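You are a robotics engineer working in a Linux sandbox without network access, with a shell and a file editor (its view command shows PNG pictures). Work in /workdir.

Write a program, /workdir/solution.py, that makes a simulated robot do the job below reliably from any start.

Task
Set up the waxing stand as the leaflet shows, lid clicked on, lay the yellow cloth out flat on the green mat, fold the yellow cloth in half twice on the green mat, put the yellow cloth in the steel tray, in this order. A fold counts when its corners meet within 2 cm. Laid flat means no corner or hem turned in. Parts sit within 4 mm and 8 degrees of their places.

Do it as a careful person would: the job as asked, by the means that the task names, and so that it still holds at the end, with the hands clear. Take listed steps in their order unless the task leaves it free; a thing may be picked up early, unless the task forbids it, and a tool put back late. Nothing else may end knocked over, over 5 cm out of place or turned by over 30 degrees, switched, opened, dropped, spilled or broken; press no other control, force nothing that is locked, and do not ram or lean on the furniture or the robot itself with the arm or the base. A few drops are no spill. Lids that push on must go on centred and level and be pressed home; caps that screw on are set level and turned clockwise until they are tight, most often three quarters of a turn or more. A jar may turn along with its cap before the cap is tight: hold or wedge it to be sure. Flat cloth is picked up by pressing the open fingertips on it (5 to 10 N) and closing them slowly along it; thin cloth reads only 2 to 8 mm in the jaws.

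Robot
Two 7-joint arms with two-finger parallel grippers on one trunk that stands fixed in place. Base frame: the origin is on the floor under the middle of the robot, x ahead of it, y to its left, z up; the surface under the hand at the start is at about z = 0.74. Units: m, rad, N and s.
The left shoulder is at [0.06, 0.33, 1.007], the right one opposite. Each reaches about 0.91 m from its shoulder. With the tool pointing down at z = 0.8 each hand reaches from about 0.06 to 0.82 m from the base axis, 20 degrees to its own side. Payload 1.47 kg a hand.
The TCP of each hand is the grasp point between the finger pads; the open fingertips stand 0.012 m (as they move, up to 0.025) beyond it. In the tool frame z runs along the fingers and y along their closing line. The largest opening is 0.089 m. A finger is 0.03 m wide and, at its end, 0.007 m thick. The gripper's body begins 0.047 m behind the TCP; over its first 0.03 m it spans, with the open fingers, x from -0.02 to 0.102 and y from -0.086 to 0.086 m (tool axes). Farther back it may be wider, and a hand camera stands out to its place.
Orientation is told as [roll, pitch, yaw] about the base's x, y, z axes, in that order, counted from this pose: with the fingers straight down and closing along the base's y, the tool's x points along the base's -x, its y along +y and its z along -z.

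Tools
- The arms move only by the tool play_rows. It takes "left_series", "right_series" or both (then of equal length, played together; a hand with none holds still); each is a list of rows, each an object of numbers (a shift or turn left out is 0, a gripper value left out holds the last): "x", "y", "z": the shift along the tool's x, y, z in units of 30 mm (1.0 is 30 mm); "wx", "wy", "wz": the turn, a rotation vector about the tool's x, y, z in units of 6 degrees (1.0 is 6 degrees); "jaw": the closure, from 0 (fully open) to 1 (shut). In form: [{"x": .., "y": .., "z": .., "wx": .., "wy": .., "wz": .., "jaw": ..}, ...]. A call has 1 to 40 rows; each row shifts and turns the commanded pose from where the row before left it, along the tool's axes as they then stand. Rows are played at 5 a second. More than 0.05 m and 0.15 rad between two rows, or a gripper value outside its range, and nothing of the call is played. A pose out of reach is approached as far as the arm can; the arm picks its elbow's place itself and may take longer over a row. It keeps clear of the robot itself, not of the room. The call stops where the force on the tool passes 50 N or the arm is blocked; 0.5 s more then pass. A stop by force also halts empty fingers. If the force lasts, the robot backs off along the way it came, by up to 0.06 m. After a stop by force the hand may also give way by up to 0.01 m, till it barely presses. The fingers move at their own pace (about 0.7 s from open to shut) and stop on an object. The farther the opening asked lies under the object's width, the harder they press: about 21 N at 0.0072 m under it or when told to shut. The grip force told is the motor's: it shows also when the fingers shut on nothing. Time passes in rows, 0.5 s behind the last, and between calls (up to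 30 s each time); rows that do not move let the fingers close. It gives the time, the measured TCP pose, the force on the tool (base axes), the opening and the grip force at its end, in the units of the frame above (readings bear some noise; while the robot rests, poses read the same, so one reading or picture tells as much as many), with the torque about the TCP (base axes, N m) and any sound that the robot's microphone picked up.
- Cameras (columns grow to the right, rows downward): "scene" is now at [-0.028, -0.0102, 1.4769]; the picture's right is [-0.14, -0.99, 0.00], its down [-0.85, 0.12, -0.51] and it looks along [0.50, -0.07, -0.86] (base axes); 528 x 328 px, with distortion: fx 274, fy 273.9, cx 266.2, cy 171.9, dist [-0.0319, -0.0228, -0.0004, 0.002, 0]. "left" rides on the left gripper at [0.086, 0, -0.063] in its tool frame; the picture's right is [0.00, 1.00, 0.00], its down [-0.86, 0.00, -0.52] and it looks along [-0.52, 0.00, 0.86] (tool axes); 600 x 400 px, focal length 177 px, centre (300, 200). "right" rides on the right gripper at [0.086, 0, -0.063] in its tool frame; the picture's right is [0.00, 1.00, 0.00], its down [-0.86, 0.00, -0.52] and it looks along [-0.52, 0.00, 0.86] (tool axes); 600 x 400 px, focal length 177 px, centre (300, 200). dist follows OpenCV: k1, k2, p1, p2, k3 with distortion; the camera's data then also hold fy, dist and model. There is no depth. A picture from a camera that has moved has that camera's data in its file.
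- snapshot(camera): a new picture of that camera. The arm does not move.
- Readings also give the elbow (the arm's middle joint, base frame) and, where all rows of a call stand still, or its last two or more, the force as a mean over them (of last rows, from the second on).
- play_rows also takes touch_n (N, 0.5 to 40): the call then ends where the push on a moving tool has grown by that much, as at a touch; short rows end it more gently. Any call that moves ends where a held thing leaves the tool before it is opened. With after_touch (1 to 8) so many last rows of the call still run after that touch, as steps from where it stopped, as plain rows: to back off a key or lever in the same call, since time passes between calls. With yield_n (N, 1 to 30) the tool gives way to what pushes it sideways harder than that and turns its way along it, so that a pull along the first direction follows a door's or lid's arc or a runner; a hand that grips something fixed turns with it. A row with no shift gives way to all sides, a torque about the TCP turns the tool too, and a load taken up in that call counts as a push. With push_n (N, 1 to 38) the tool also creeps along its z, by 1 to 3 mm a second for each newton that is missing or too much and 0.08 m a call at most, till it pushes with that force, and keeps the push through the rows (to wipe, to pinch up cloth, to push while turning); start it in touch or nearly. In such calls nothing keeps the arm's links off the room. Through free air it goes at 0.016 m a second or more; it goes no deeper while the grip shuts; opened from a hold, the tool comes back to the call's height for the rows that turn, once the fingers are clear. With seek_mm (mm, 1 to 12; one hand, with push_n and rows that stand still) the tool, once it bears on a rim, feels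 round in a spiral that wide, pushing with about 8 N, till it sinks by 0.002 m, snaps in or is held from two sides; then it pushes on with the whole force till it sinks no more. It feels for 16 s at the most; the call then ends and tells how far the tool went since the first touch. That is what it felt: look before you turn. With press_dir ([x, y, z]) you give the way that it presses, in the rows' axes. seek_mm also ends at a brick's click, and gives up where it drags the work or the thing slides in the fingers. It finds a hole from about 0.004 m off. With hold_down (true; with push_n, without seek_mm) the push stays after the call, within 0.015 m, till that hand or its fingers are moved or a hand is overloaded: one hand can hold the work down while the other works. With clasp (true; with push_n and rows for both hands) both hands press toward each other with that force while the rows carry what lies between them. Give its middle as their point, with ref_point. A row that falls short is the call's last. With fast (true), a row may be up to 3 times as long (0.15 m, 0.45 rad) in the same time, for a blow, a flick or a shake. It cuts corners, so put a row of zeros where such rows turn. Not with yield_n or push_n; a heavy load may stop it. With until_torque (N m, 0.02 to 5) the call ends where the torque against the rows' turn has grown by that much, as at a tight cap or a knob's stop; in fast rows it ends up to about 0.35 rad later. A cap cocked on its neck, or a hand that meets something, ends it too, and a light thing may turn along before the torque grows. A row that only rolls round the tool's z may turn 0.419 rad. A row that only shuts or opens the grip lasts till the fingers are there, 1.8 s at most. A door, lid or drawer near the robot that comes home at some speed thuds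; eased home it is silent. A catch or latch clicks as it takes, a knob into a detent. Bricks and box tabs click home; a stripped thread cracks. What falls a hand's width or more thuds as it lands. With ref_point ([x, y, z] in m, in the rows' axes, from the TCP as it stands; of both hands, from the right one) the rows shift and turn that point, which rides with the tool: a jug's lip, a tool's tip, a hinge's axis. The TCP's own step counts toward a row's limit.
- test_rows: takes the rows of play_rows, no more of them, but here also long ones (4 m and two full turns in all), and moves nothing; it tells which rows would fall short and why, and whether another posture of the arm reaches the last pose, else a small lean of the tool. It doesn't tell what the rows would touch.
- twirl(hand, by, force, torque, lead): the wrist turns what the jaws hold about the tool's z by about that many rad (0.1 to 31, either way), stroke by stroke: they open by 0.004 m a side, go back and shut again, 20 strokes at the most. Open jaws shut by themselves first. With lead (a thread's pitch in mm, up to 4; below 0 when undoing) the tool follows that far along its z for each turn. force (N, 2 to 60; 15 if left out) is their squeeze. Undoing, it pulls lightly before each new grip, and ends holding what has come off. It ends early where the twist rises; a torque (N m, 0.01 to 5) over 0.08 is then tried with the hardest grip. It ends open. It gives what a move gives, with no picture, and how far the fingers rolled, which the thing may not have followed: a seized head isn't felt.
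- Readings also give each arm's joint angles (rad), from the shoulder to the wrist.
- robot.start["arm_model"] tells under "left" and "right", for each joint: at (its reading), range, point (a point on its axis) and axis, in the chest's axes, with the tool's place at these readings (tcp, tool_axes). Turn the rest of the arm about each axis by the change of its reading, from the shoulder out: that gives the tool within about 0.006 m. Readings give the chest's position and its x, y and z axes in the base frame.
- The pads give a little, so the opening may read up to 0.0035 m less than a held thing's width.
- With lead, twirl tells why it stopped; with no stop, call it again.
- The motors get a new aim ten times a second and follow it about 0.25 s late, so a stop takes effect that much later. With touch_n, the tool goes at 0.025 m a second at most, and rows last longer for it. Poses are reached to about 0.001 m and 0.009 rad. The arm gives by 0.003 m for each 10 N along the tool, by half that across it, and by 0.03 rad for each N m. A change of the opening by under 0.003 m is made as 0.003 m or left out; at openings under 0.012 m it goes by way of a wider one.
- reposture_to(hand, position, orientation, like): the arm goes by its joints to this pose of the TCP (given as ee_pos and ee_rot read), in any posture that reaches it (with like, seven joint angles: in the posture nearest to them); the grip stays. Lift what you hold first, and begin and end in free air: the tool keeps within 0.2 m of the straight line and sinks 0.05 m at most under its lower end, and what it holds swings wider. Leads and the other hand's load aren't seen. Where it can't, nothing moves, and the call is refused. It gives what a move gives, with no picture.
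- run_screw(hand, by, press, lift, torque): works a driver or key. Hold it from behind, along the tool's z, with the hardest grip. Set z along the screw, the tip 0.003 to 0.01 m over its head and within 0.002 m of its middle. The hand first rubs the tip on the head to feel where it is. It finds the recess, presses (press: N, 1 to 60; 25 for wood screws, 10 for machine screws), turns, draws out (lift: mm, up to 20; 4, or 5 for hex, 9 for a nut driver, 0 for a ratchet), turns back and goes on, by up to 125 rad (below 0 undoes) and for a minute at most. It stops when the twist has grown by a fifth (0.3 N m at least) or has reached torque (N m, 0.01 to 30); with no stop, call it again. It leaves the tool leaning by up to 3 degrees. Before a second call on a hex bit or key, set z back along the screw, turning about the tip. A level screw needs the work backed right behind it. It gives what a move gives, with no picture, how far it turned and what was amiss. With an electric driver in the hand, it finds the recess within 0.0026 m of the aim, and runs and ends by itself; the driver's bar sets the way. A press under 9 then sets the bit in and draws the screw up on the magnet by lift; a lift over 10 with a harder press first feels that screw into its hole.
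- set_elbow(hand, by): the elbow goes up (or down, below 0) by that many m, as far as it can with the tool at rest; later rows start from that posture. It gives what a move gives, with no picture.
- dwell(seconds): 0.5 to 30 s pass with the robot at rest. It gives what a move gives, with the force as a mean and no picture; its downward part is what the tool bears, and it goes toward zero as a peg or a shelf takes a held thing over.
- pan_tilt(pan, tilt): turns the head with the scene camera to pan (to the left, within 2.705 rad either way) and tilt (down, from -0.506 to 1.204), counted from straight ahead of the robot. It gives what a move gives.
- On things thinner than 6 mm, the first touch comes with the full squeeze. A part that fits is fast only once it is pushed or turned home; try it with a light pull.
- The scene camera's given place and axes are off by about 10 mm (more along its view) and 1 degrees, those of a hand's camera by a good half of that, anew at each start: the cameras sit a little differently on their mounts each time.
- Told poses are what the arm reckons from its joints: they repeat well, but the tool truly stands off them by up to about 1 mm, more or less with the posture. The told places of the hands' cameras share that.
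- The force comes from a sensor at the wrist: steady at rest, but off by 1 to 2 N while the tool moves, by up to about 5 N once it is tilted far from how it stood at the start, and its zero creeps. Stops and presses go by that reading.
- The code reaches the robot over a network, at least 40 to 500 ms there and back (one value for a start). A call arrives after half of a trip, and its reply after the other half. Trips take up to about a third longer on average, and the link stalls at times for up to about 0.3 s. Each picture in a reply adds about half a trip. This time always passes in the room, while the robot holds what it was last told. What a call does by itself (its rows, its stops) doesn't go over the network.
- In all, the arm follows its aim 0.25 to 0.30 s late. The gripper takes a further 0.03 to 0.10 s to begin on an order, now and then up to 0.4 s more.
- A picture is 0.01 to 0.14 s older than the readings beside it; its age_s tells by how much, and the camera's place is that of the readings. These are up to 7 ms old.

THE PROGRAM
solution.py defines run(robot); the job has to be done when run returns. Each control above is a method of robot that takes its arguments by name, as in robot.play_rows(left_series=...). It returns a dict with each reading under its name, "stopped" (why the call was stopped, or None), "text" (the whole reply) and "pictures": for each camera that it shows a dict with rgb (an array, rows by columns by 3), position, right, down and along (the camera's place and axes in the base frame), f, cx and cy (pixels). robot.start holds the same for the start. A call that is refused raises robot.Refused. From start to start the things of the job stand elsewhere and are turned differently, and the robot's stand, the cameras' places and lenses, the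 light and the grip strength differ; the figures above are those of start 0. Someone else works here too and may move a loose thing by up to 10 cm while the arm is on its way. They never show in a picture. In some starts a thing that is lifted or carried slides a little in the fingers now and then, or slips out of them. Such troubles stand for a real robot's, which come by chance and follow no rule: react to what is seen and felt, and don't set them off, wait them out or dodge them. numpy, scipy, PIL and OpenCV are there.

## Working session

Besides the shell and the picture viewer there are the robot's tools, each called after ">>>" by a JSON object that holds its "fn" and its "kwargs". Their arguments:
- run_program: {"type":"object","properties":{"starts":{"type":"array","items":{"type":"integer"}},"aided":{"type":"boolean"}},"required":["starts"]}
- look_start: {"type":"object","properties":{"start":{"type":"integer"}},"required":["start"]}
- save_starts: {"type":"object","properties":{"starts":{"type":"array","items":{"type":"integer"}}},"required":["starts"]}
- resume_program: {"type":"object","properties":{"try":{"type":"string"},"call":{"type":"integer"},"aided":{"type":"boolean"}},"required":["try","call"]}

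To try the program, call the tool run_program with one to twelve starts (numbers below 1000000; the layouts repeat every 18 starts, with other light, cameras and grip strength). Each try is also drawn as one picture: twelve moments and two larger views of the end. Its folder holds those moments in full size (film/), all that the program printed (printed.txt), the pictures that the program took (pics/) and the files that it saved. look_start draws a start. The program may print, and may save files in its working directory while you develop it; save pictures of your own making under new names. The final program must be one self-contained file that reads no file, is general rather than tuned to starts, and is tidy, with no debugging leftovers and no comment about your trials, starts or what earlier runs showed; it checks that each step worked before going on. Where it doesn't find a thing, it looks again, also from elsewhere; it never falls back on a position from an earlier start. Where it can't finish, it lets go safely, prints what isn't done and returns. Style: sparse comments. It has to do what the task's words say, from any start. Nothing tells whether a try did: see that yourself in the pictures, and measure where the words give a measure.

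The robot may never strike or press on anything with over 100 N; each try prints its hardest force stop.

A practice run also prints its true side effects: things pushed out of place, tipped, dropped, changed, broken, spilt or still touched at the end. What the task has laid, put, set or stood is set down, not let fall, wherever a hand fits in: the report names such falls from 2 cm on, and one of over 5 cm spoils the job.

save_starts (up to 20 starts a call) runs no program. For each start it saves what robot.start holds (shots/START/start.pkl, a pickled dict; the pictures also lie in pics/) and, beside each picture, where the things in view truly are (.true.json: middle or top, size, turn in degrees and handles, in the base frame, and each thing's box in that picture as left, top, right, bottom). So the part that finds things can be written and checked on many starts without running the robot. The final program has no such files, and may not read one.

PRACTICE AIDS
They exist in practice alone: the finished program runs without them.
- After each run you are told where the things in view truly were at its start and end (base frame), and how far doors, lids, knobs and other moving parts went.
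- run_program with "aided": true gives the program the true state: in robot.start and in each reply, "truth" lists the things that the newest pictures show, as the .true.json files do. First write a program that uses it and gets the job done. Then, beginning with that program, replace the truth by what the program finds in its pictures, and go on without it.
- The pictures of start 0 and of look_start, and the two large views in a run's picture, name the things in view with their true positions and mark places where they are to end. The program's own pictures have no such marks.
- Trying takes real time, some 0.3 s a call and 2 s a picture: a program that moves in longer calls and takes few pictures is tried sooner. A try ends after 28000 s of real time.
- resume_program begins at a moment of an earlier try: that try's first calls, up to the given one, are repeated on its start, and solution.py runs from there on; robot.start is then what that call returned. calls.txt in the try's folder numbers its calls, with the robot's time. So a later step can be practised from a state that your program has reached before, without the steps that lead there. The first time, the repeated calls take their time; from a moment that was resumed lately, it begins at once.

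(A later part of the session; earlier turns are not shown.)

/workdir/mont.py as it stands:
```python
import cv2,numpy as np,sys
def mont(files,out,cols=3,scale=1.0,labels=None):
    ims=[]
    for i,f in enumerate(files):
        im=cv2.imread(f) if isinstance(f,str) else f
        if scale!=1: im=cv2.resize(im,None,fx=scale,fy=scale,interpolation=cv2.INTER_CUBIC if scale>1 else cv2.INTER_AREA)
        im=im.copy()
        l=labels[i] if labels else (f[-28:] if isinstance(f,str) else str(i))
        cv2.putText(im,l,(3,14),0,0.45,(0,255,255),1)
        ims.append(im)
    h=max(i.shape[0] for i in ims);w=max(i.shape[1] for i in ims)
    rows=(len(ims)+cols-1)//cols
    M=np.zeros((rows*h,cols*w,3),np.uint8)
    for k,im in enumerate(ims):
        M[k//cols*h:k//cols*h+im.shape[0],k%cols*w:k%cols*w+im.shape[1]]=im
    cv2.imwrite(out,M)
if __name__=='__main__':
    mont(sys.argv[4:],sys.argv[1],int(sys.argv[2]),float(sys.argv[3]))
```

View /workdir/v/a.png

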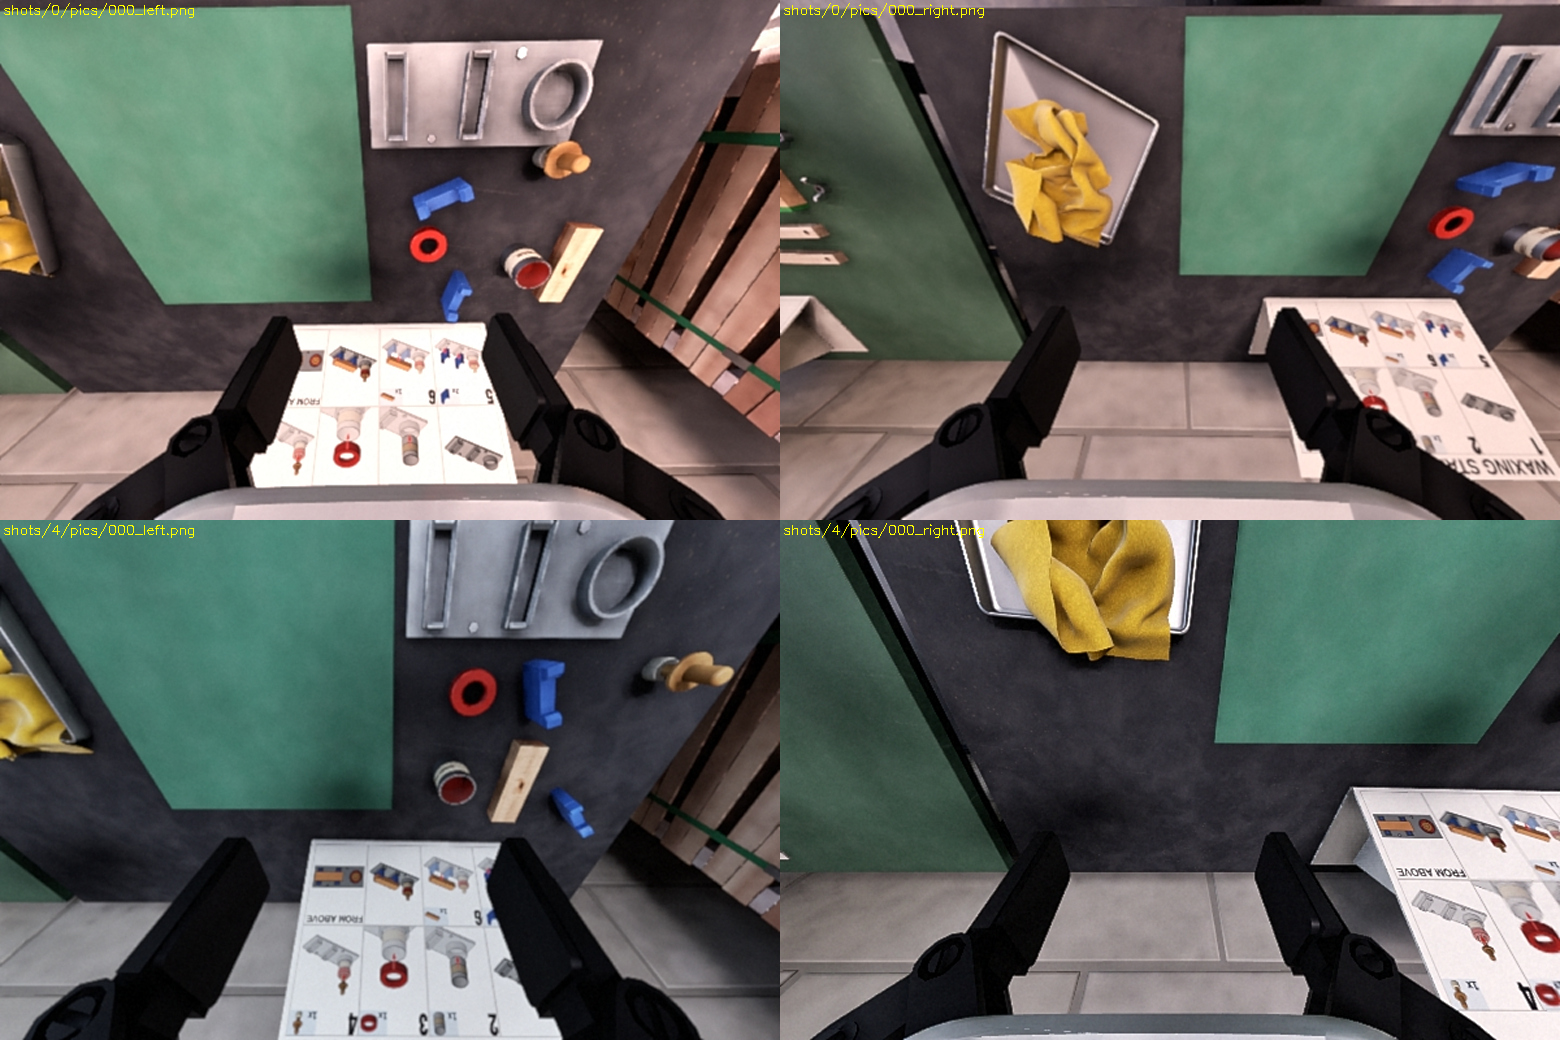

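```bash
cd /workdir; python3 - <<'E'
import json,pickle,numpy as np
for i in range(18):
    d={}
    for c in ['scene','left','right']:
        th=json.load(open(f'shots/{i}/pics/000_{c}.true.json'))['things']
        for t in th:
            d[t['name']]=t
    t=d.get('wax tray') or d.get('steel tray');c=d['yellow cloth']
    if t is None: print(i,c); continue
    a=np.radians(t['yaw']);R=np.array([[np.cos(a),-np.sin(a)],[np.sin(a),np.cos(a)]])
    oc=np.array(c['own_corners'])
    print(i,t['yaw'],np.round(np.c_[(oc[:,:2]-t.get('top',t.get('centre'))[:2])@R,oc[:,2]],3).tolist(), [k for k in d if k not in ('wax pot','felt dauber','billet rest','sample billet','pot lid','yellow cloth','green mat','steel tray','wax tray','leaflet')])
E

```

```text
0 -117.0 [[-0.035, 0.005, 0.745], [0.088, -0.027, 0.774], [0.024, 0.031, 0.774], [-0.09, 0.136, 0.741]] []
1 -67.0 [[-0.035, 0.006, 0.745], [0.087, -0.026, 0.774], [0.024, 0.032, 0.774], [-0.091, 0.137, 0.741]] []
2 -72.0 [[-0.035, 0.006, 0.745], [0.088, -0.027, 0.774], [0.024, 0.032, 0.775], [-0.09, 0.137, 0.741]] []
3 -84.0 [[-0.034, 0.007, 0.745], [0.088, -0.027, 0.774], [0.025, 0.033, 0.774], [-0.089, 0.138, 0.741]] []
4 -95.0 [[-0.035, 0.006, 0.745], [0.088, -0.026, 0.774], [0.024, 0.032, 0.774], [-0.091, 0.137, 0.741]] []
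5 -90.0 [[-0.035, 0.006, 0.745], [0.087, -0.028, 0.774], [0.024, 0.032, 0.774], [-0.089, 0.138, 0.741]] []
6 -104.0 [[-0.035, 0.006, 0.745], [0.087, -0.027, 0.774], [0.024, 0.032, 0.774], [-0.09, 0.137, 0.741]] []
7 -93.0 [[-0.035, 0.006, 0.745], [0.087, -0.028, 0.774], [0.024, 0.032, 0.774], [-0.089, 0.138, 0.741]] []
8 -72.0 [[-0.035, 0.006, 0.745], [0.088, -0.027, 0.774], [0.025, 0.032, 0.775], [-0.089, 0.138, 0.741]] []
9 -98.0 [[-0.035, 0.006, 0.745], [0.087, -0.026, 0.774], [0.025, 0.033, 0.774], [-0.091, 0.137, 0.741]] []
10 -91.0 [[-0.035, 0.005, 0.745], [0.086, -0.026, 0.774], [0.023, 0.032, 0.774], [-0.09, 0.136, 0.741]] []
11 -66.0 [[-0.035, 0.005, 0.745], [0.088, -0.027, 0.774], [0.024, 0.032, 0.774], [-0.092, 0.136, 0.741]] []
12 -53.0 [[-0.035, 0.005, 0.745], [0.087, -0.028, 0.774], [0.024, 0.032, 0.775], [-0.09, 0.137, 0.741]] []
13 -110.0 [[-0.035, 0.005, 0.745], [0.087, -0.027, 0.774], [0.023, 0.032, 0.774], [-0.091, 0.136, 0.741]] []
14 -71.0 [[-0.035, 0.006, 0.745], [0.088, -0.027, 0.774], [0.025, 0.032, 0.775], [-0.089, 0.137, 0.741]] []
15 -99.0 [[-0.035, 0.006, 0.745], [0.087, -0.027, 0.774], [0.023, 0.032, 0.774], [-0.091, 0.136, 0.741]] []
16 -103.0 [[-0.035, 0.006, 0.745], [0.087, -0.026, 0.774], [0.023, 0.032, 0.774], [-0.09, 0.137, 0.741]] []
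17 -74.0 [[-0.035, 0.006, 0.745], [0.087, -0.026, 0.774], [0.025, 0.031, 0.775], [-0.091, 0.136, 0.741]] []
```

>>> {"fn": "look_start", "kwargs": {"start": 17}}

```text
clock: 0.0
left_ee_pos: [0.4399, 0.1445, 1.0639]
left_ee_rot: [0.0, 0.0, 0.0]
left_force: [0.0, 0.0, 0.0]
left_torque: [0.0, 0.0, 0.0]
left_gripper_width: 0.0888
left_finger_force: 0.0
left_joint angles: [0.787, -0.202, -0.298, 1.969, -0.059, 1.368, -2.635]
left_elbow: [0.0639, 0.348, 1.304]
right_ee_pos: [0.3987, -0.2345, 1.0843]
right_ee_rot: [0.0, 0.0, 0.0]
right_force: [0.0, 0.0, 0.0]
right_torque: [0.0, 0.0, 0.0]
right_gripper_width: 0.0888
right_finger_force: 0.0
right_joint angles: [1.346, -0.663, -0.749, 2.094, -0.433, 1.567, -2.428]
right_elbow: [0.061, -0.484, 1.2608]
chest position: [-0.0, 0.0, 1.007]
chest axes: [[1.0, -0.0002, 0.0], [0.0002, 1.0, 0.0], [0.0, 0.0, 1.0]]
head pan, tilt: [0.026, 0.848]
pictures: runs/002_start17/pics/000_scene.png, runs/002_start17/pics/000_right.png, runs/002_start17/pics/000_left.png
```

View /workdir/runs/002_start17/pics/000_scene.png

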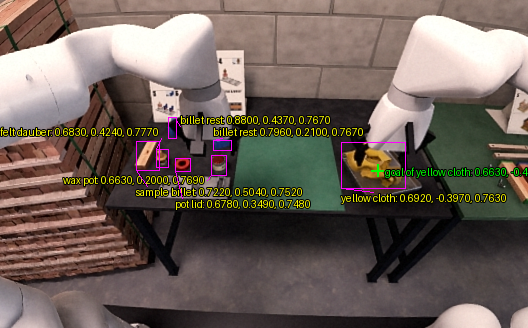

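```bash
cd /workdir; mkdir -p dev; cat > dev/base0.py <<'E'
import numpy as np, cv2, pickle, time
from scipy.spatial.transform import Rotation as Rot
R0=np.diag([-1.,1.,-1.])
def rpy(r=0,p=0,y=0): return Rot.from_euler('xyz',[r,p,y]).as_matrix()@R0
class Bot:
    def __init__(s,robot):
        s.r=robot; s.last=robot.start; s.log=[]
    def pose(s,h):
        return np.array(s.last[h+'_ee_pos']),rpy(*s.last[h+'_ee_rot'])
    def call(s,name,**k):
        out=getattr(s.r,name)(**k)
        if 'left_ee_pos' in out: s.last=out
        return out
    def rows(s,p0,R_0,p1,R1,n=None,step=0.04,astep=0.13,jaw=None):
        w=Rot.from_matrix(R_0.T@R1).as_rotvec(); d=np.array(p1)-p0
        if n is None: n=max(1,int(np.ceil(max(np.linalg.norm(d)/step,np.linalg.norm(w)/astep))))
        rows=[];R=R_0
        for i in range(n):
            t=R.T@d/n/0.03; a=w/n/np.radians(6)
            row=dict(x=t[0],y=t[1],z=t[2],wx=a[0],wy=a[1],wz=a[2])
            row={k:float(v) for k,v in row.items()}
            if jaw is not None: row['jaw']=float(jaw)
            rows.append(row); R=R@Rot.from_rotvec(w/n).as_matrix()
        return rows
    def move(s,h,p=None,R=None,step=0.04,jaw=None,**k):
        p0,R_0=s.pose(h)
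        if p is None:p=p0
        if R is None:R=R_0
        rows=s.rows(p0,R_0,p,R,step=step,jaw=jaw)
        while rows:
            out=s.call('play_rows',**{h+'_series':rows[:40]},**k); rows=rows[40:]
            if out['stopped']: print('STOP',out['stopped']);break
        return out
    def snap(s,c,name=None):
        out=s.call('snapshot',camera=c)
        return out['pictures'][c]
E
cat dev/base0.py > solution.py; cat >> solution.py <<'E'
def run(robot):
    b=Bot(robot)
    t=time.time()
    o=b.move('left',[0.45,0.15,1.0],rpy(0,0,0)); print(o['text']); print({k:v for k,v in o.items() if k not in('text','pictures','truth')}, list(o['pictures']))
    print(time.time()-t)
    o=b.move('left',[0.62,0.15,1.04],rpy(0,-1.0,0)); print(o['text'])
    b.snap('left')
    for y in (0.25,0.06):
        o=b.move('left',[0.68,y,1.04],rpy(0,-0.95,0)); print(o['left_ee_pos'],o['left_ee_rot'])
        b.snap('left')
    for y in (0.0,0.1,0.2,0.3):
        o=b.move('left',[0.68,y,0.92],rpy(0,-0.75,0)); print(o['left_ee_pos'],o['left_ee_rot'])
        b.snap('left')
    b.move('left',[0.5,0.3,0.95],rpy(0,0,0))
    for p in ([0.36,0.30,0.86],[0.36,0.38,0.86],[0.36,0.22,0.85],[0.46,0.25,0.85],[0.54,0.24,0.84],[0.56,0.40,0.86],[0.42,0.38,0.88]):
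        o=b.move('left',p,rpy(0,0,0)); print(o['left_ee_pos'],o['left_ee_rot'])
        b.snap('left')
    o=b.call('test_rows',left_series=[dict(x=-20.,z=0)]);print(o)
    o=b.move('right',[0.5,-0.44,0.92],rpy(0,0,0));b.snap('right')
    o=b.move('right',[0.6,-0.44,0.88],rpy(0,0,0));b.snap('right')
    print(time.time()-t)
E
```

```text
(no output)
```

>>> {"fn": "run_program", "kwargs": {"starts": [0], "aided": true}}

```text
start 0: the program ran to its end; ended at 33 s after 35 calls; force stops 0; side effects: none; picture: runs/003_start0/film.png
truly, at the start (base frame, m): wax pot middle [0.537, 0.386, 0.769], turned -16.0 degrees; felt dauber middle [0.383, 0.382, 0.777], turned -5.0 degrees; billet rest middle [0.43, 0.245, 0.767], turned 23.0 degrees; billet rest middle [0.6, 0.287, 0.767], turned -104.0 degrees; sample billet middle [0.55, 0.465, 0.752], turned 175.0 degrees; pot lid middle [0.51, 0.237, 0.748], turned -161.0 degrees; yellow cloth middle [0.429, -0.445, 0.763], its own corners [[0.423, -0.402, 0.745], [0.339, -0.497, 0.774], [0.42, -0.467, 0.774], [0.565, -0.412, 0.741]], 28% lying open; green mat top [0.435, -0.055, 0.743], turned -90.0 degrees; wax tray top [0.403, -0.431, 0.744], turned -117.0 degrees; steel tray middle [0.403, -0.431, 0.752], turned -117.0 degrees; leaflet middle [0.789, 0.153, 0.873], turned -90.0 degrees
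truly, at the end (base frame, m): wax pot middle [0.537, 0.386, 0.769], turned -16.0 degrees; felt dauber middle [0.383, 0.382, 0.777], turned -5.0 degrees; billet rest middle [0.43, 0.245, 0.767], turned 23.0 degrees; billet rest middle [0.6, 0.287, 0.767], turned -104.0 degrees; sample billet middle [0.55, 0.465, 0.752], turned 175.0 degrees; pot lid middle [0.51, 0.237, 0.748], turned -161.0 degrees; yellow cloth middle [0.429, -0.445, 0.763], its own corners [[0.423, -0.402, 0.745], [0.339, -0.497, 0.774], [0.42, -0.467, 0.774], [0.565, -0.412, 0.741]], 28% lying open; green mat top [0.435, -0.055, 0.743], turned -90.0 degrees; wax tray top [0.403, -0.431, 0.744], turned -117.0 degrees; steel tray middle [0.403, -0.431, 0.752], turned -117.0 degrees; leaflet middle [0.789, 0.153, 0.873], turned -90.0 degrees
-0.749, 0.002]
[0.6806, 0.1009, 0.9205] [-0.002, -0.749, 0.003]
[0.6793, 0.1977, 0.9202] [-0.002, -0.75, -0.006]
[0.6802, 0.3007, 0.9202] [0.002, -0.749, 0.0]
[0.3597, 0.2991, 0.8612] [0.003, 0.0, 0.004]
[0.3604, 0.3804, 0.8587] [-0.003, 0.005, 0.0]
[0.359, 0.2193, 0.8509] [0.003, -0.004, -0.007]
[0.4593, 0.251, 0.8491] [0.0, 0.002, 0.002]
[0.5401, 0.2397, 0.8409] [0.0, 0.003, 0.002]
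[0.5603, 0.4009, 0.8592] [-0.004, 0.0, 0.0]
[0.4198, 0.3795, 0.879] [0.0, -0.003, 0.002]
{'stopped': None, 'text': 'left hand would fall short: row 1 (row 1: joint 7 at its end (1 is at the shoulder); short by 0.247 m and 0.0 rad; no clear posture reaches the last pose from here)', 'left hand would fall short': 'row 1 (row 1: joint 7 at its end (1 is at the shoulder); short by 0.247 m and 0.0 rad; no clear posture reaches the last pose from here)', 'truth': [{'name': 'wax pot', 'centre': [0.537, 0.386, 0.769], 'size': [0.05, 0.05, 0.058], 'yaw': -16.0, 'tilt': 0, 'foot_top_z': [0.74, 0.798]}, {'name': 'felt dauber', 'centre': [0.383, 0.382, 0.777], 'size': [0.04, 0.04, 0.074], 'yaw': -5.0, 'tilt': 0, 'foot_top_z': [0.74, 0.814]}, {'name': 'billet rest', 'centre': [0.43, 0.245, 0.767], 'size': [0.016, 0.07, 0.054], 'yaw': 23.0, 'tilt': 0, 'foot_top_z': [0.74, 0.794]}, {'name': 'billet rest', 'centre': [0.6, 0.287, 0.767], 'size': [0.016, 0.07, 0.054], 'yaw': -104.0, 'tilt': 0, 'foot_top_z': [0.74, 0.794]}, {'name': 'sample billet', 'centre': [0.55, 0.465, 0.752], 'size': [0.14, 0.04, 0.024], 'yaw': 175.0, 'tilt': 0, 'foot_top_z': [0.74, 0.764]}, {'name': 'pot lid', 'centre': [0.51, 0.237, 0.748], 'size': [0.056, 0.056, 0.016], 'yaw': -161.0, 'tilt': 0, 'foot_top_z': [0.74, 0.756]}, {'name': 'yellow cloth', 'centre': [0.429, -0.445, 0.763], 'corners': [[0.565, -0.412, 0.741], [0.341, -0.397, 0.745], [0.337, -0.497, 0.763], [0.469, -0.527, 0.769]], 'top_z': 0.8, 'own_corners': [[0.423, -0.402, 0.745], [0.339, -0.497, 0.774], [0.42, -0.467, 0.774], [0.565, -0.412, 0.741]], 'lies_open': 0.28}, {'name': 'green mat', 'top': [0.435, -0.055, 0.743], 'size': [0.39, 0.39], 'yaw': -90.0}, {'name': 'wax tray', 'top': [0.403, -0.431, 0.744], 'size': [0.214, 0.214], 'yaw': -117.0}, {'name':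 'steel tray', 'centre': [0.403, -0.431, 0.752], 'size': [0.22, 0.22, 0.025], 'yaw': -117.0, 'tilt': 0, 'foot_top_z': [0.74, 0.765]}, {'name': 'leaflet', 'centre': [0.789, 0.153, 0.873], 'size': [0.42, 0.193, 0.265], 'yaw': -90.0, 'tilt': 0, 'foot_top_z': [0.74, 1.005]}], 'pictures': {}}
34.18549966812134
```

```bash
cd /workdir; ls runs/003_start0 runs/003_start0/*/; head -c 3500 runs/003_start0/printed.txt; cat runs/003_start0/calls.txt | cut -c1-150 | head -20
```

```text
runs/003_start0:
calls.txt
film
film.png
pics
printed.txt
solution.py

runs/003_start0/film/:
00_0s.png
01_7s.png
02_7s.png
03_12s.png
04_12s.png
05_18s.png
06_18s.png
07_24s.png
08_24s.png
09_29s.png
10_29s.png
11_33s.png

runs/003_start0/pics/:
000_left.json
000_left.png
000_right.json
000_right.png
000_scene.json
000_scene.png
003_left.json
003_left.png
005_left.json
005_left.png
008_left.json
008_left.png
010_left.json
010_left.png
012_left.json
012_left.png
014_left.json
014_left.png
017_left.json
017_left.png
021_left.json
021_left.png
023_left.json
023_left.png
025_left.json
025_left.png
028_left.json
028_left.png
030_left.json
030_left.png
032_left.json
032_left.png
035_left.json
035_left.png
038_right.json
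038_right.png
040_right.json
040_right.png
clock: 0.8
left_ee_pos: [0.45, 0.1503, 1.0002]
left_ee_rot: [0.002, 0.002, -0.002]
left_force: [0.1, -0.3, -0.2]
left_torque: [0.04, 0.02, 0.0]
left_gripper_width: 0.0888
left_finger_force: 0.1
left_joint angles: [0.696, -0.157, -0.248, 2.11, -0.042, 1.187, -2.676]
left_elbow: [0.0718, 0.337, 1.304]
right_ee_pos: [0.4347, -0.2664, 1.0812]
right_ee_rot: [-0.002, 0.0, 0.002]
right_force: [0.3, 0.0, -0.3]
right_torque: [0.0, 0.03, 0.0]
right_gripper_width: 0.0888
right_finger_force: 0.1
right_joint angles: [1.55, -0.759, -0.932, 2.007, -0.59, 1.639, -2.412]
right_elbow: [0.098, -0.51, 1.2409]
left joints allow a turn about the tool's z of: [0.349, -5.76]
chest position: [0.0, 0.0, 1.007]
chest axes: [[1.0, 0.0, 0.0], [0.0, 1.0, 0.0], [0.0, 0.0, 1.0]]
head pan, tilt: [-0.136, 1.042]
{'stopped': None, 'clock': 0.8, 'left_ee_pos': [0.45, 0.1503, 1.0002], 'left_ee_rot': [0.002, 0.002, -0.002], 'left_force': [0.1, -0.3, -0.2], 'left_torque': [0.04, 0.02, 0.0], 'left_gripper_width': 0.0888, 'left_finger_force': 0.1, 'left_joint angles': [0.696, -0.157, -0.248, 2.11, -0.042, 1.187, -2.676], 'left_elbow': [0.0718, 0.337, 1.304], 'right_ee_pos': [0.4347, -0.2664, 1.0812], 'right_ee_rot': [-0.002, 0.0, 0.002], 'right_force': [0.3, 0.0, -0.3], 'right_torque': [0.0, 0.03, 0.0], 'right_gripper_width': 0.0888, 'right_finger_force': 0.1, 'right_joint angles': [1.55, -0.759, -0.932, 2.007, -0.59, 1.639, -2.412], 'right_elbow': [0.098, -0.51, 1.2409], "left joints allow a turn about the tool's z of": [0.349, -5.76], 'chest position': [0.0, 0.0, 1.007], 'chest axes': [[1.0, 0.0, 0.0], [0.0, 1.0, 0.0], [0.0, 0.0, 1.0]], 'head pan, tilt': [-0.136, 1.042]} []
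0.5596001148223877
clock: 3.1
left_ee_pos: [0.6204, 0.1502, 1.0406]
left_ee_rot: [-0.005, -1.005, 0.007]
left_force: [-0.1, -0.5, 0.3]
left_torque: [0.03, 0.0, 0.06]
left_gripper_width: 0.0888
left_finger_force: 0.0
left_joint angles: [0.377, -0.035, -0.091, 2.182, -1.536, 0.243, -1.45]
left_elbow: [0.1009, 0.319, 1.302]
right_ee_pos: [0.4348, -0.2668, 1.0811]
right_ee_rot: [-0.002, 0.0, 0.0]
right_force: [0.2, 0.2, 0.1]
right_torque: [-0.03, 0.02, 0.0]
right_gripper_width: 0.0888
right_finger_force: 0.0
right_joint angles: [1.548, -0.761, -0.932, 2.007, -0.59, 1.639, -2.412]
right_elbow: [0.098, -0.51, 1.2409]
left joints allow a turn about the tool's z of: [1.571, -4.538]
chest position: [0.0001, 0.0, 1.007]
chest axes: [[1.0, 0.0, -0.0001], [0.0, 1.0, 0.0001], [0.0001, -0.0001, 1.0]]
head pan, tilt: [-0.136, 1.042]
[0.6797, 0.2497, 1.0387] [0.002, -0.944, -0.002]
[0.68, 0.062, 1.0413] [-0.002, -0.955, 0.0]
[0.6795, -0.0012, 0.9194] [0.0, -0.749, 0.002]
[0.6806, 0.1009, 0.9205] [-0.002, -0.749, 0.003]
[0.6793, 0.1977, 0.9202] [-0.002, -0.75, -0.006]
[0.6802, 0.3007, 0.9202] [0.002, -0.749, 0.0]
[0.3597, 0.2991, 0.8612] [0.003, 0.0, 0.004]
[0.3604, 0.3804, 0.8587] [-0.003, 0.005, 0.0]
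[0.359, 0.2193, 0.8509] [0.003, -0.004, -0.007]
[0.4593, 0.251, 0.8491] [0.0, 0.002, 0.002]
[0.5401, 0.2397, 0.8409] [0.0, 0.003, 0.002]
[0.5603, 0.4009, 0.8592] [-0.004, 0.0, 0.0]
[0.4198, 0.3795, 0.879] [0.0, -0.003, 0.002]
{'stopped': None, 'text': 'left hand would fall short: row 1 (row 1: joint 7 at its end (1 is at the shoulder); short by 0.247 m and 0.0 rad; no clear posture reaches the last pose from here)', 'left hand would fall short': 'row 1 (row 1: joint 7 at its end (1 is at the shoulder); short by 0.247 m and 0.0 rad; no clear posture reaches the last pose from here)', 'truth': [{'name': 'wax pot', 'centre': [1 0.8 s play_rows
2 3.1 s play_rows
3 3.2 s snapshot
4 4.6 s play_rows
5 4.7 s snapshot
6 7.2 s play_rows
7 7.4 s snapshot
8 9.0 s play_rows
9 9.1 s snapshot
10 10.7 s play_rows
11 10.9 s snapshot
12 12.2 s play_rows
13 12.3 s snapshot
14 13.6 s play_rows
15 13.8 s snapshot
16 16.7 s play_rows
17 18.4 s play_rows
18 18.5 s snapshot
19 20.0 s play_rows
20 20.1 s snapshot
```

```bash
cd /workdir; python3 - <<'E'
import cv2
from mont import mont
P='runs/003_start0/pics/'
r=lambda n:cv2.rotate(cv2.imread(P+n+'.png'),cv2.ROTATE_180)
mont([r(n+'_left') for n in ['003','005','008','010','012','014']],'v/a.png',2,1.4)
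mont([P+n+'.png' for n in ['021_left','023_left','025_left','028_left','030_left','032_left']],'v/b.png',2,1.4)
mont([P+n+'.png' for n in ['035_left','038_right','040_right']],'v/c.png',2,1.4)
E
```

```text
(no output)
```

View /workdir/v/a.png

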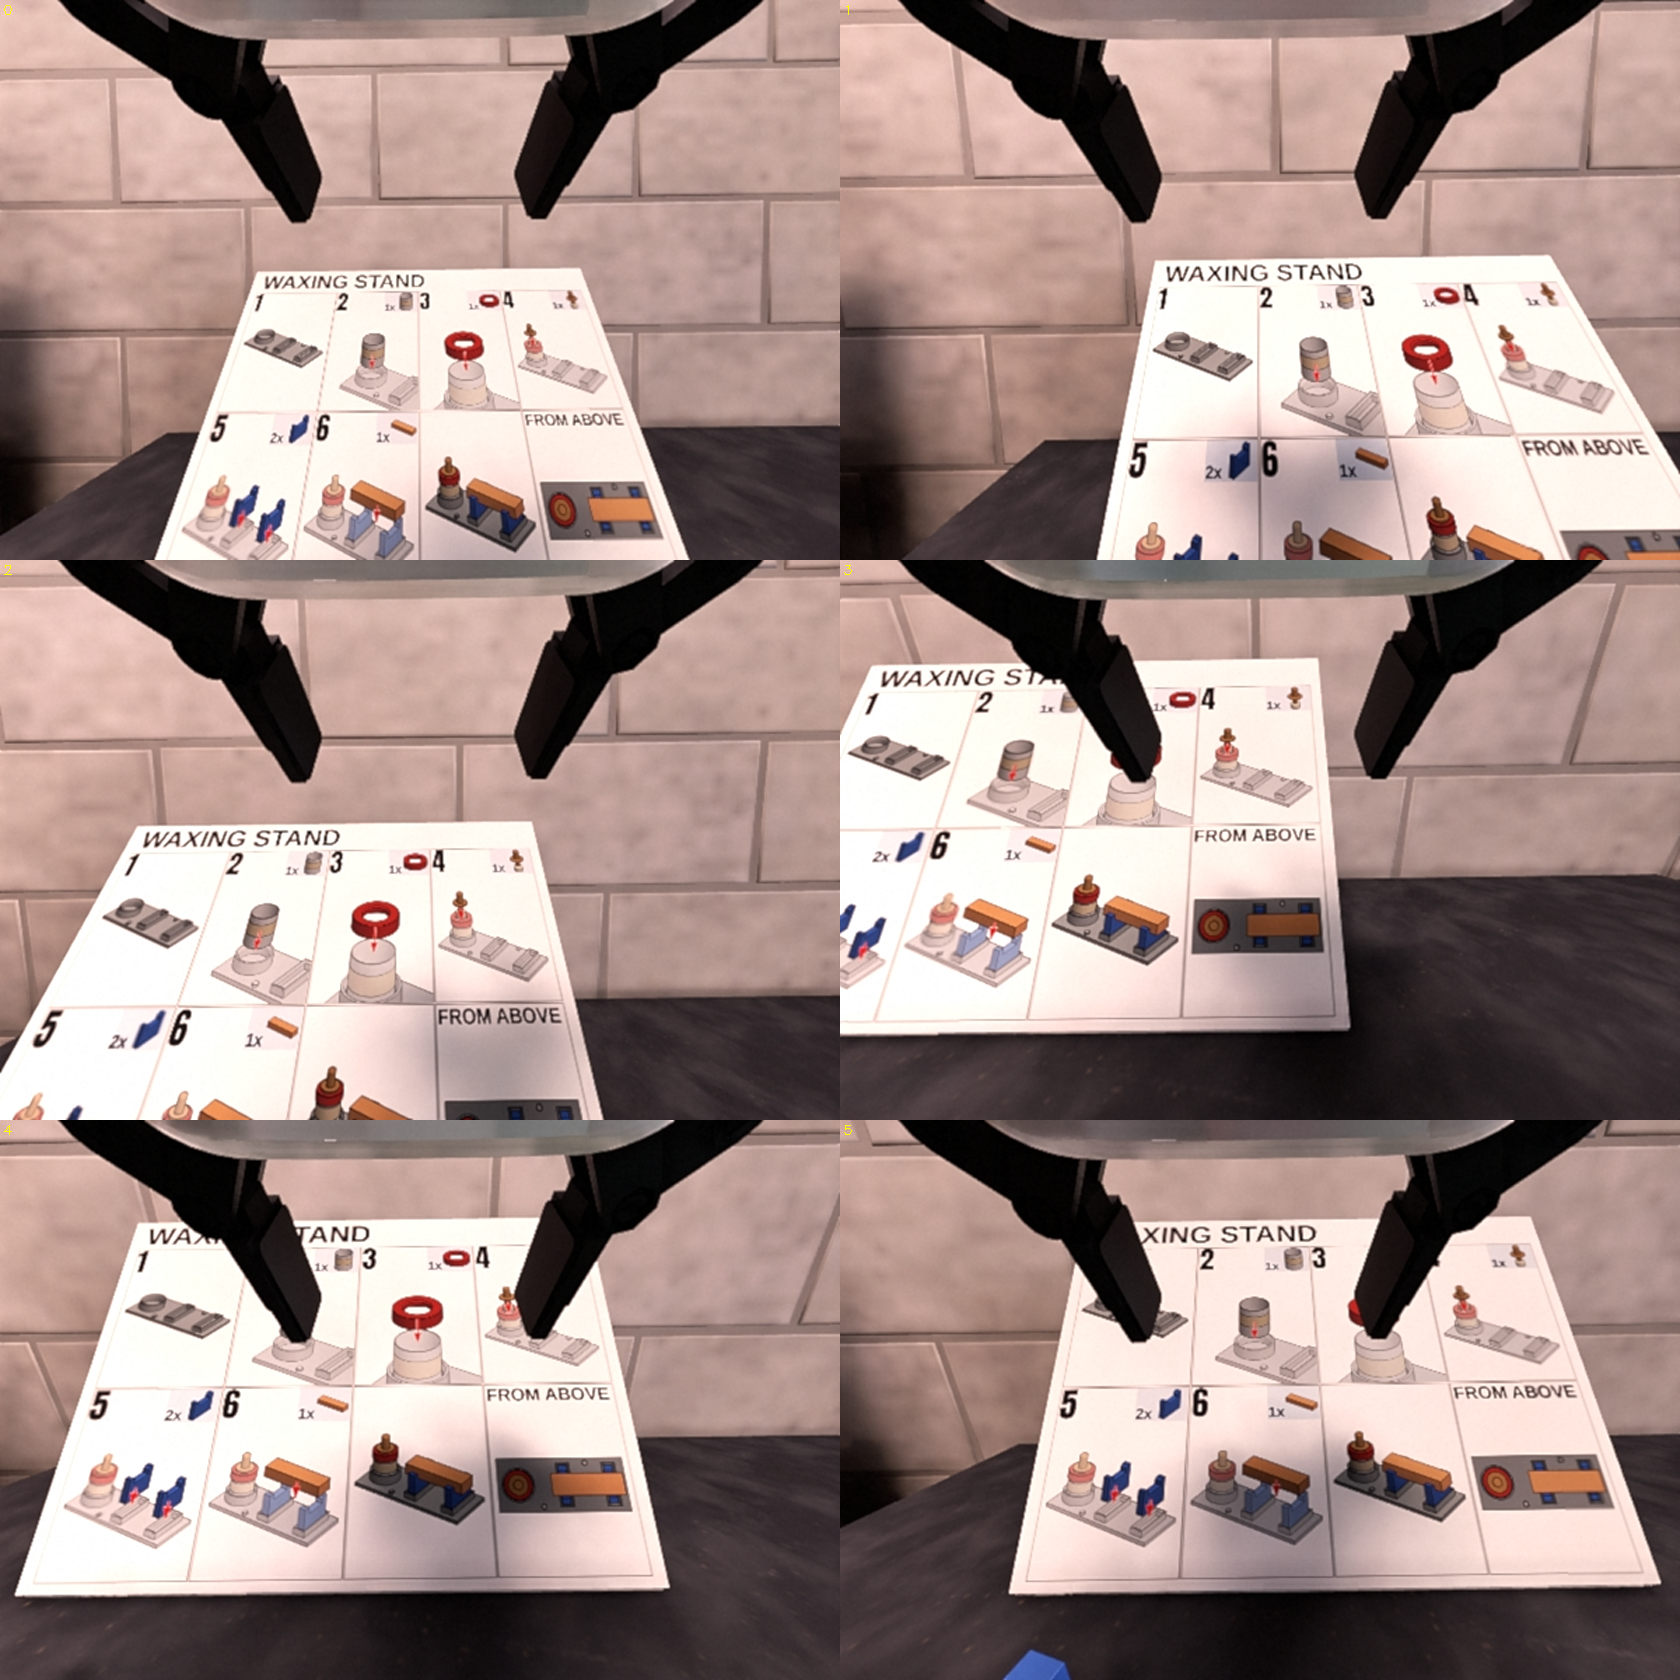

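View /workdir/v/b.png

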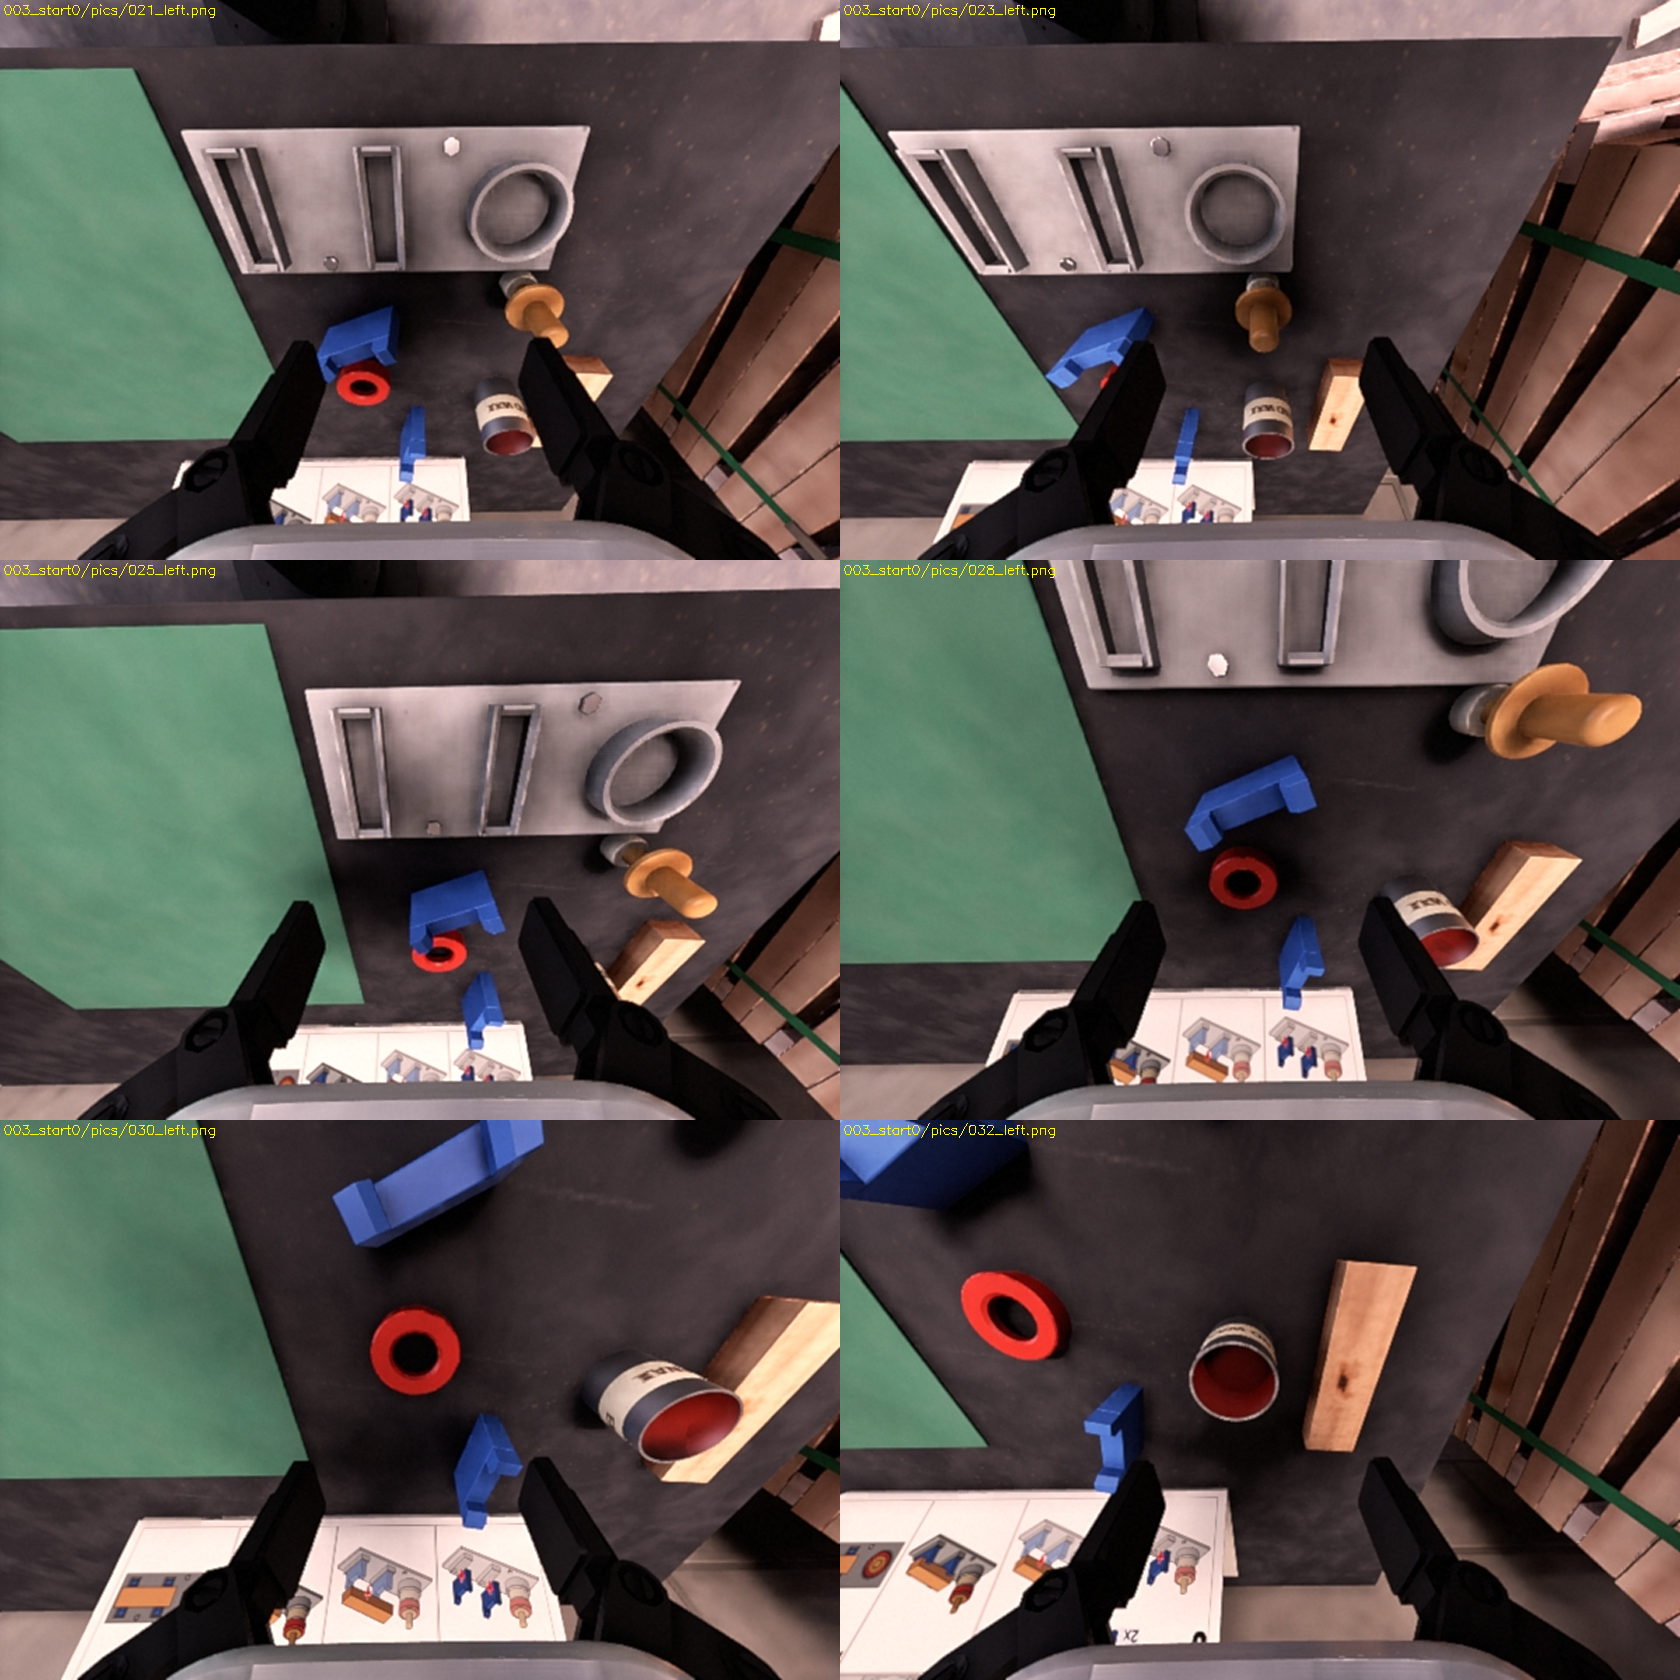

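View /workdir/v/c.png

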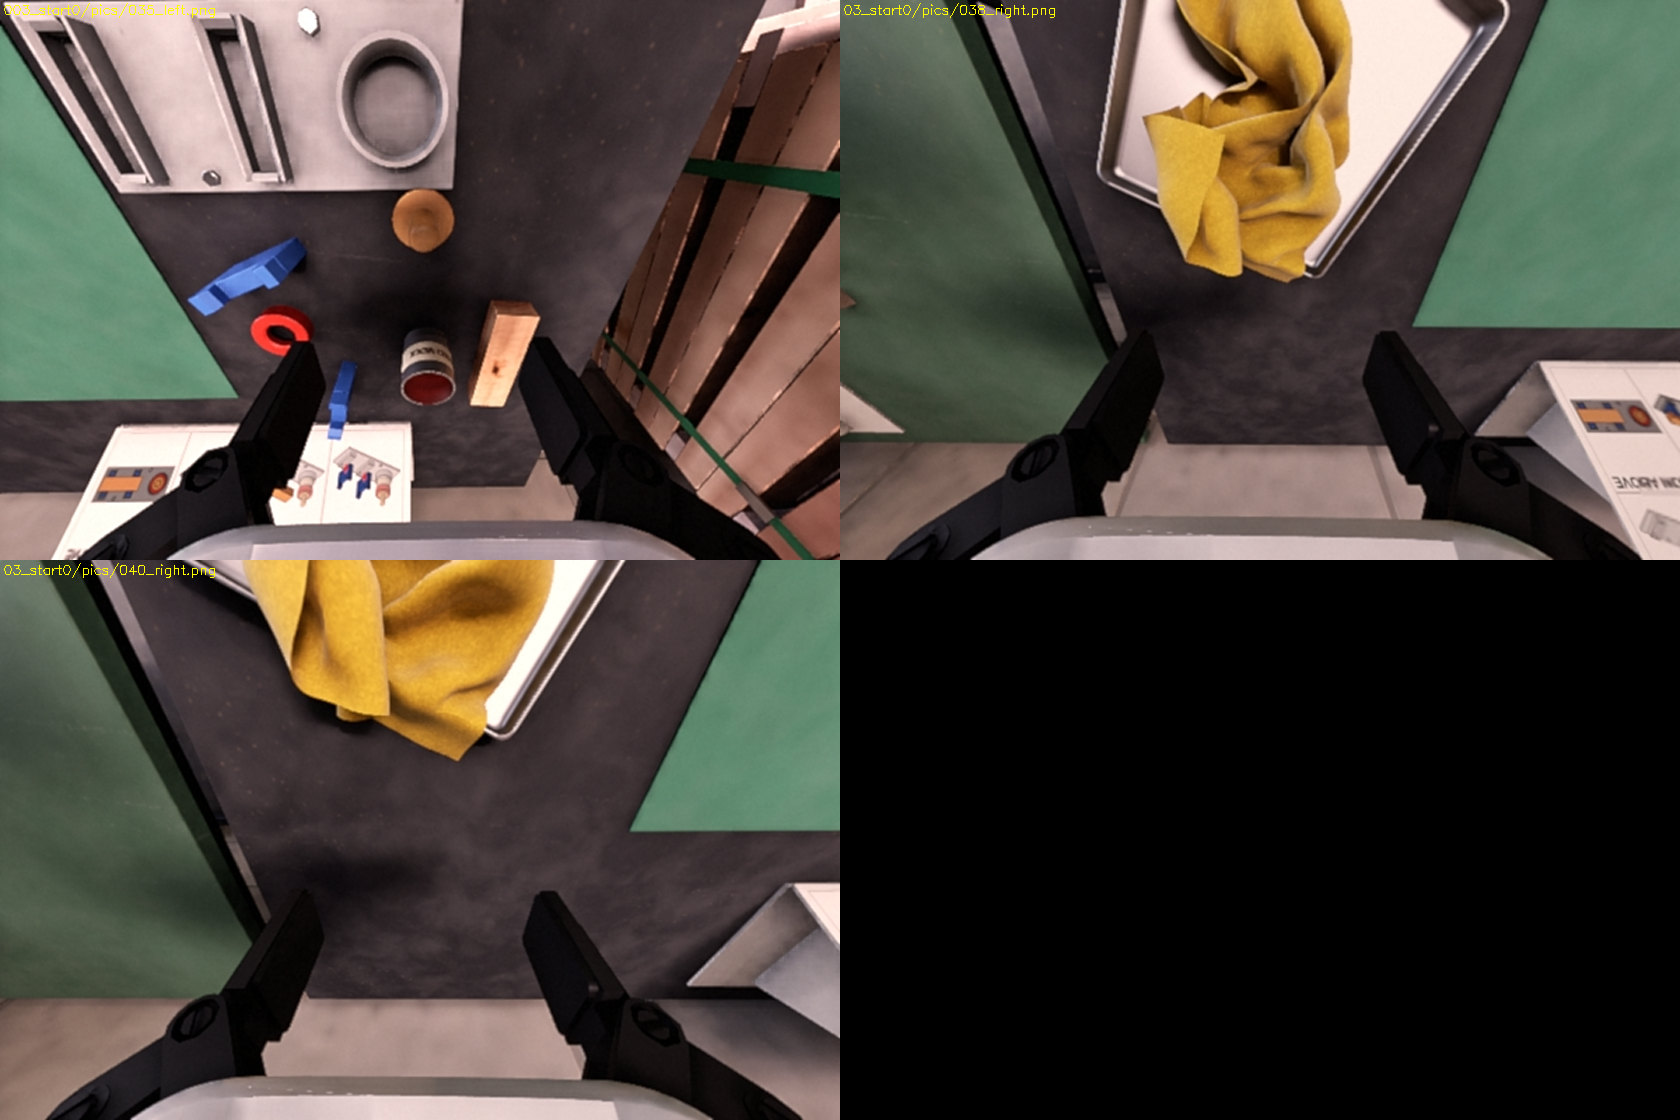

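```bash
cd /workdir; cat >> dev/base0.py <<'E'
def cloth(o):
    for t in o.get('truth',[]):
        if t['name']=='yellow cloth': return t
def brief(o,h):
    c=cloth(o)
    print(round(o['clock'],1),h,o[h+'_ee_pos'],o[h+'_ee_rot'],'F',o[h+'_force'],'w',o[h+'_gripper_width'],o[h+'_finger_force'],o['stopped'],(c['own_corners'],c['lies_open'],c['top_z']) if c else None, [k for k in o if 'sound' in k or 'heard' in k])
def pinch(b,h,xy,R,j0=0.5,z0=0.80,push=7,n=8):
    o=b.move(h,[xy[0],xy[1],z0],R,jaw=j0)
    o=b.move(h,[xy[0],xy[1],0.755],R,touch_n=3,step=0.005);brief(o,h)
    o=b.call('play_rows',**{h+'_series':[dict(jaw=j0)]*2+[dict(jaw=float(j)) for j in np.linspace(j0,1,n)]+[dict(jaw=1.)]*2},push_n=push);brief(o,h)
    return o
E
cat dev/base0.py > solution.py; cat >> solution.py <<'E'
def run(robot):
    b=Bot(robot)
    t=time.time()
    o=b.move('left',[0.40,0.35,1.0],rpy(0,0,0.3))
    R=rpy(0,0,-0.3)
    o=b.move('right',[0.548,-0.42,0.85],R)
    b.snap('right')
    o=pinch(b,'right',[0.548,-0.418],R);print(o['text'])
    b.snap('right')
    print(time.time()-t)
    o=b.move('right',[0.548,-0.418,0.85],R,step=0.02);brief(o,'right')
    b.snap('right');b.snap('scene')
    o=b.move('right',[0.46,-0.42,1.22],R,step=0.03);brief(o,'right')
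    b.snap('right');b.snap('scene')
    print(time.time()-t)
    o=b.move('right',[0.44,-0.10,1.22],R,step=0.03);brief(o,'right')
    o=b.call('dwell',seconds=2);brief(o,'right')
    b.snap('right');b.snap('scene')
    print(time.time()-t)
E
```

```text
(no output)
```

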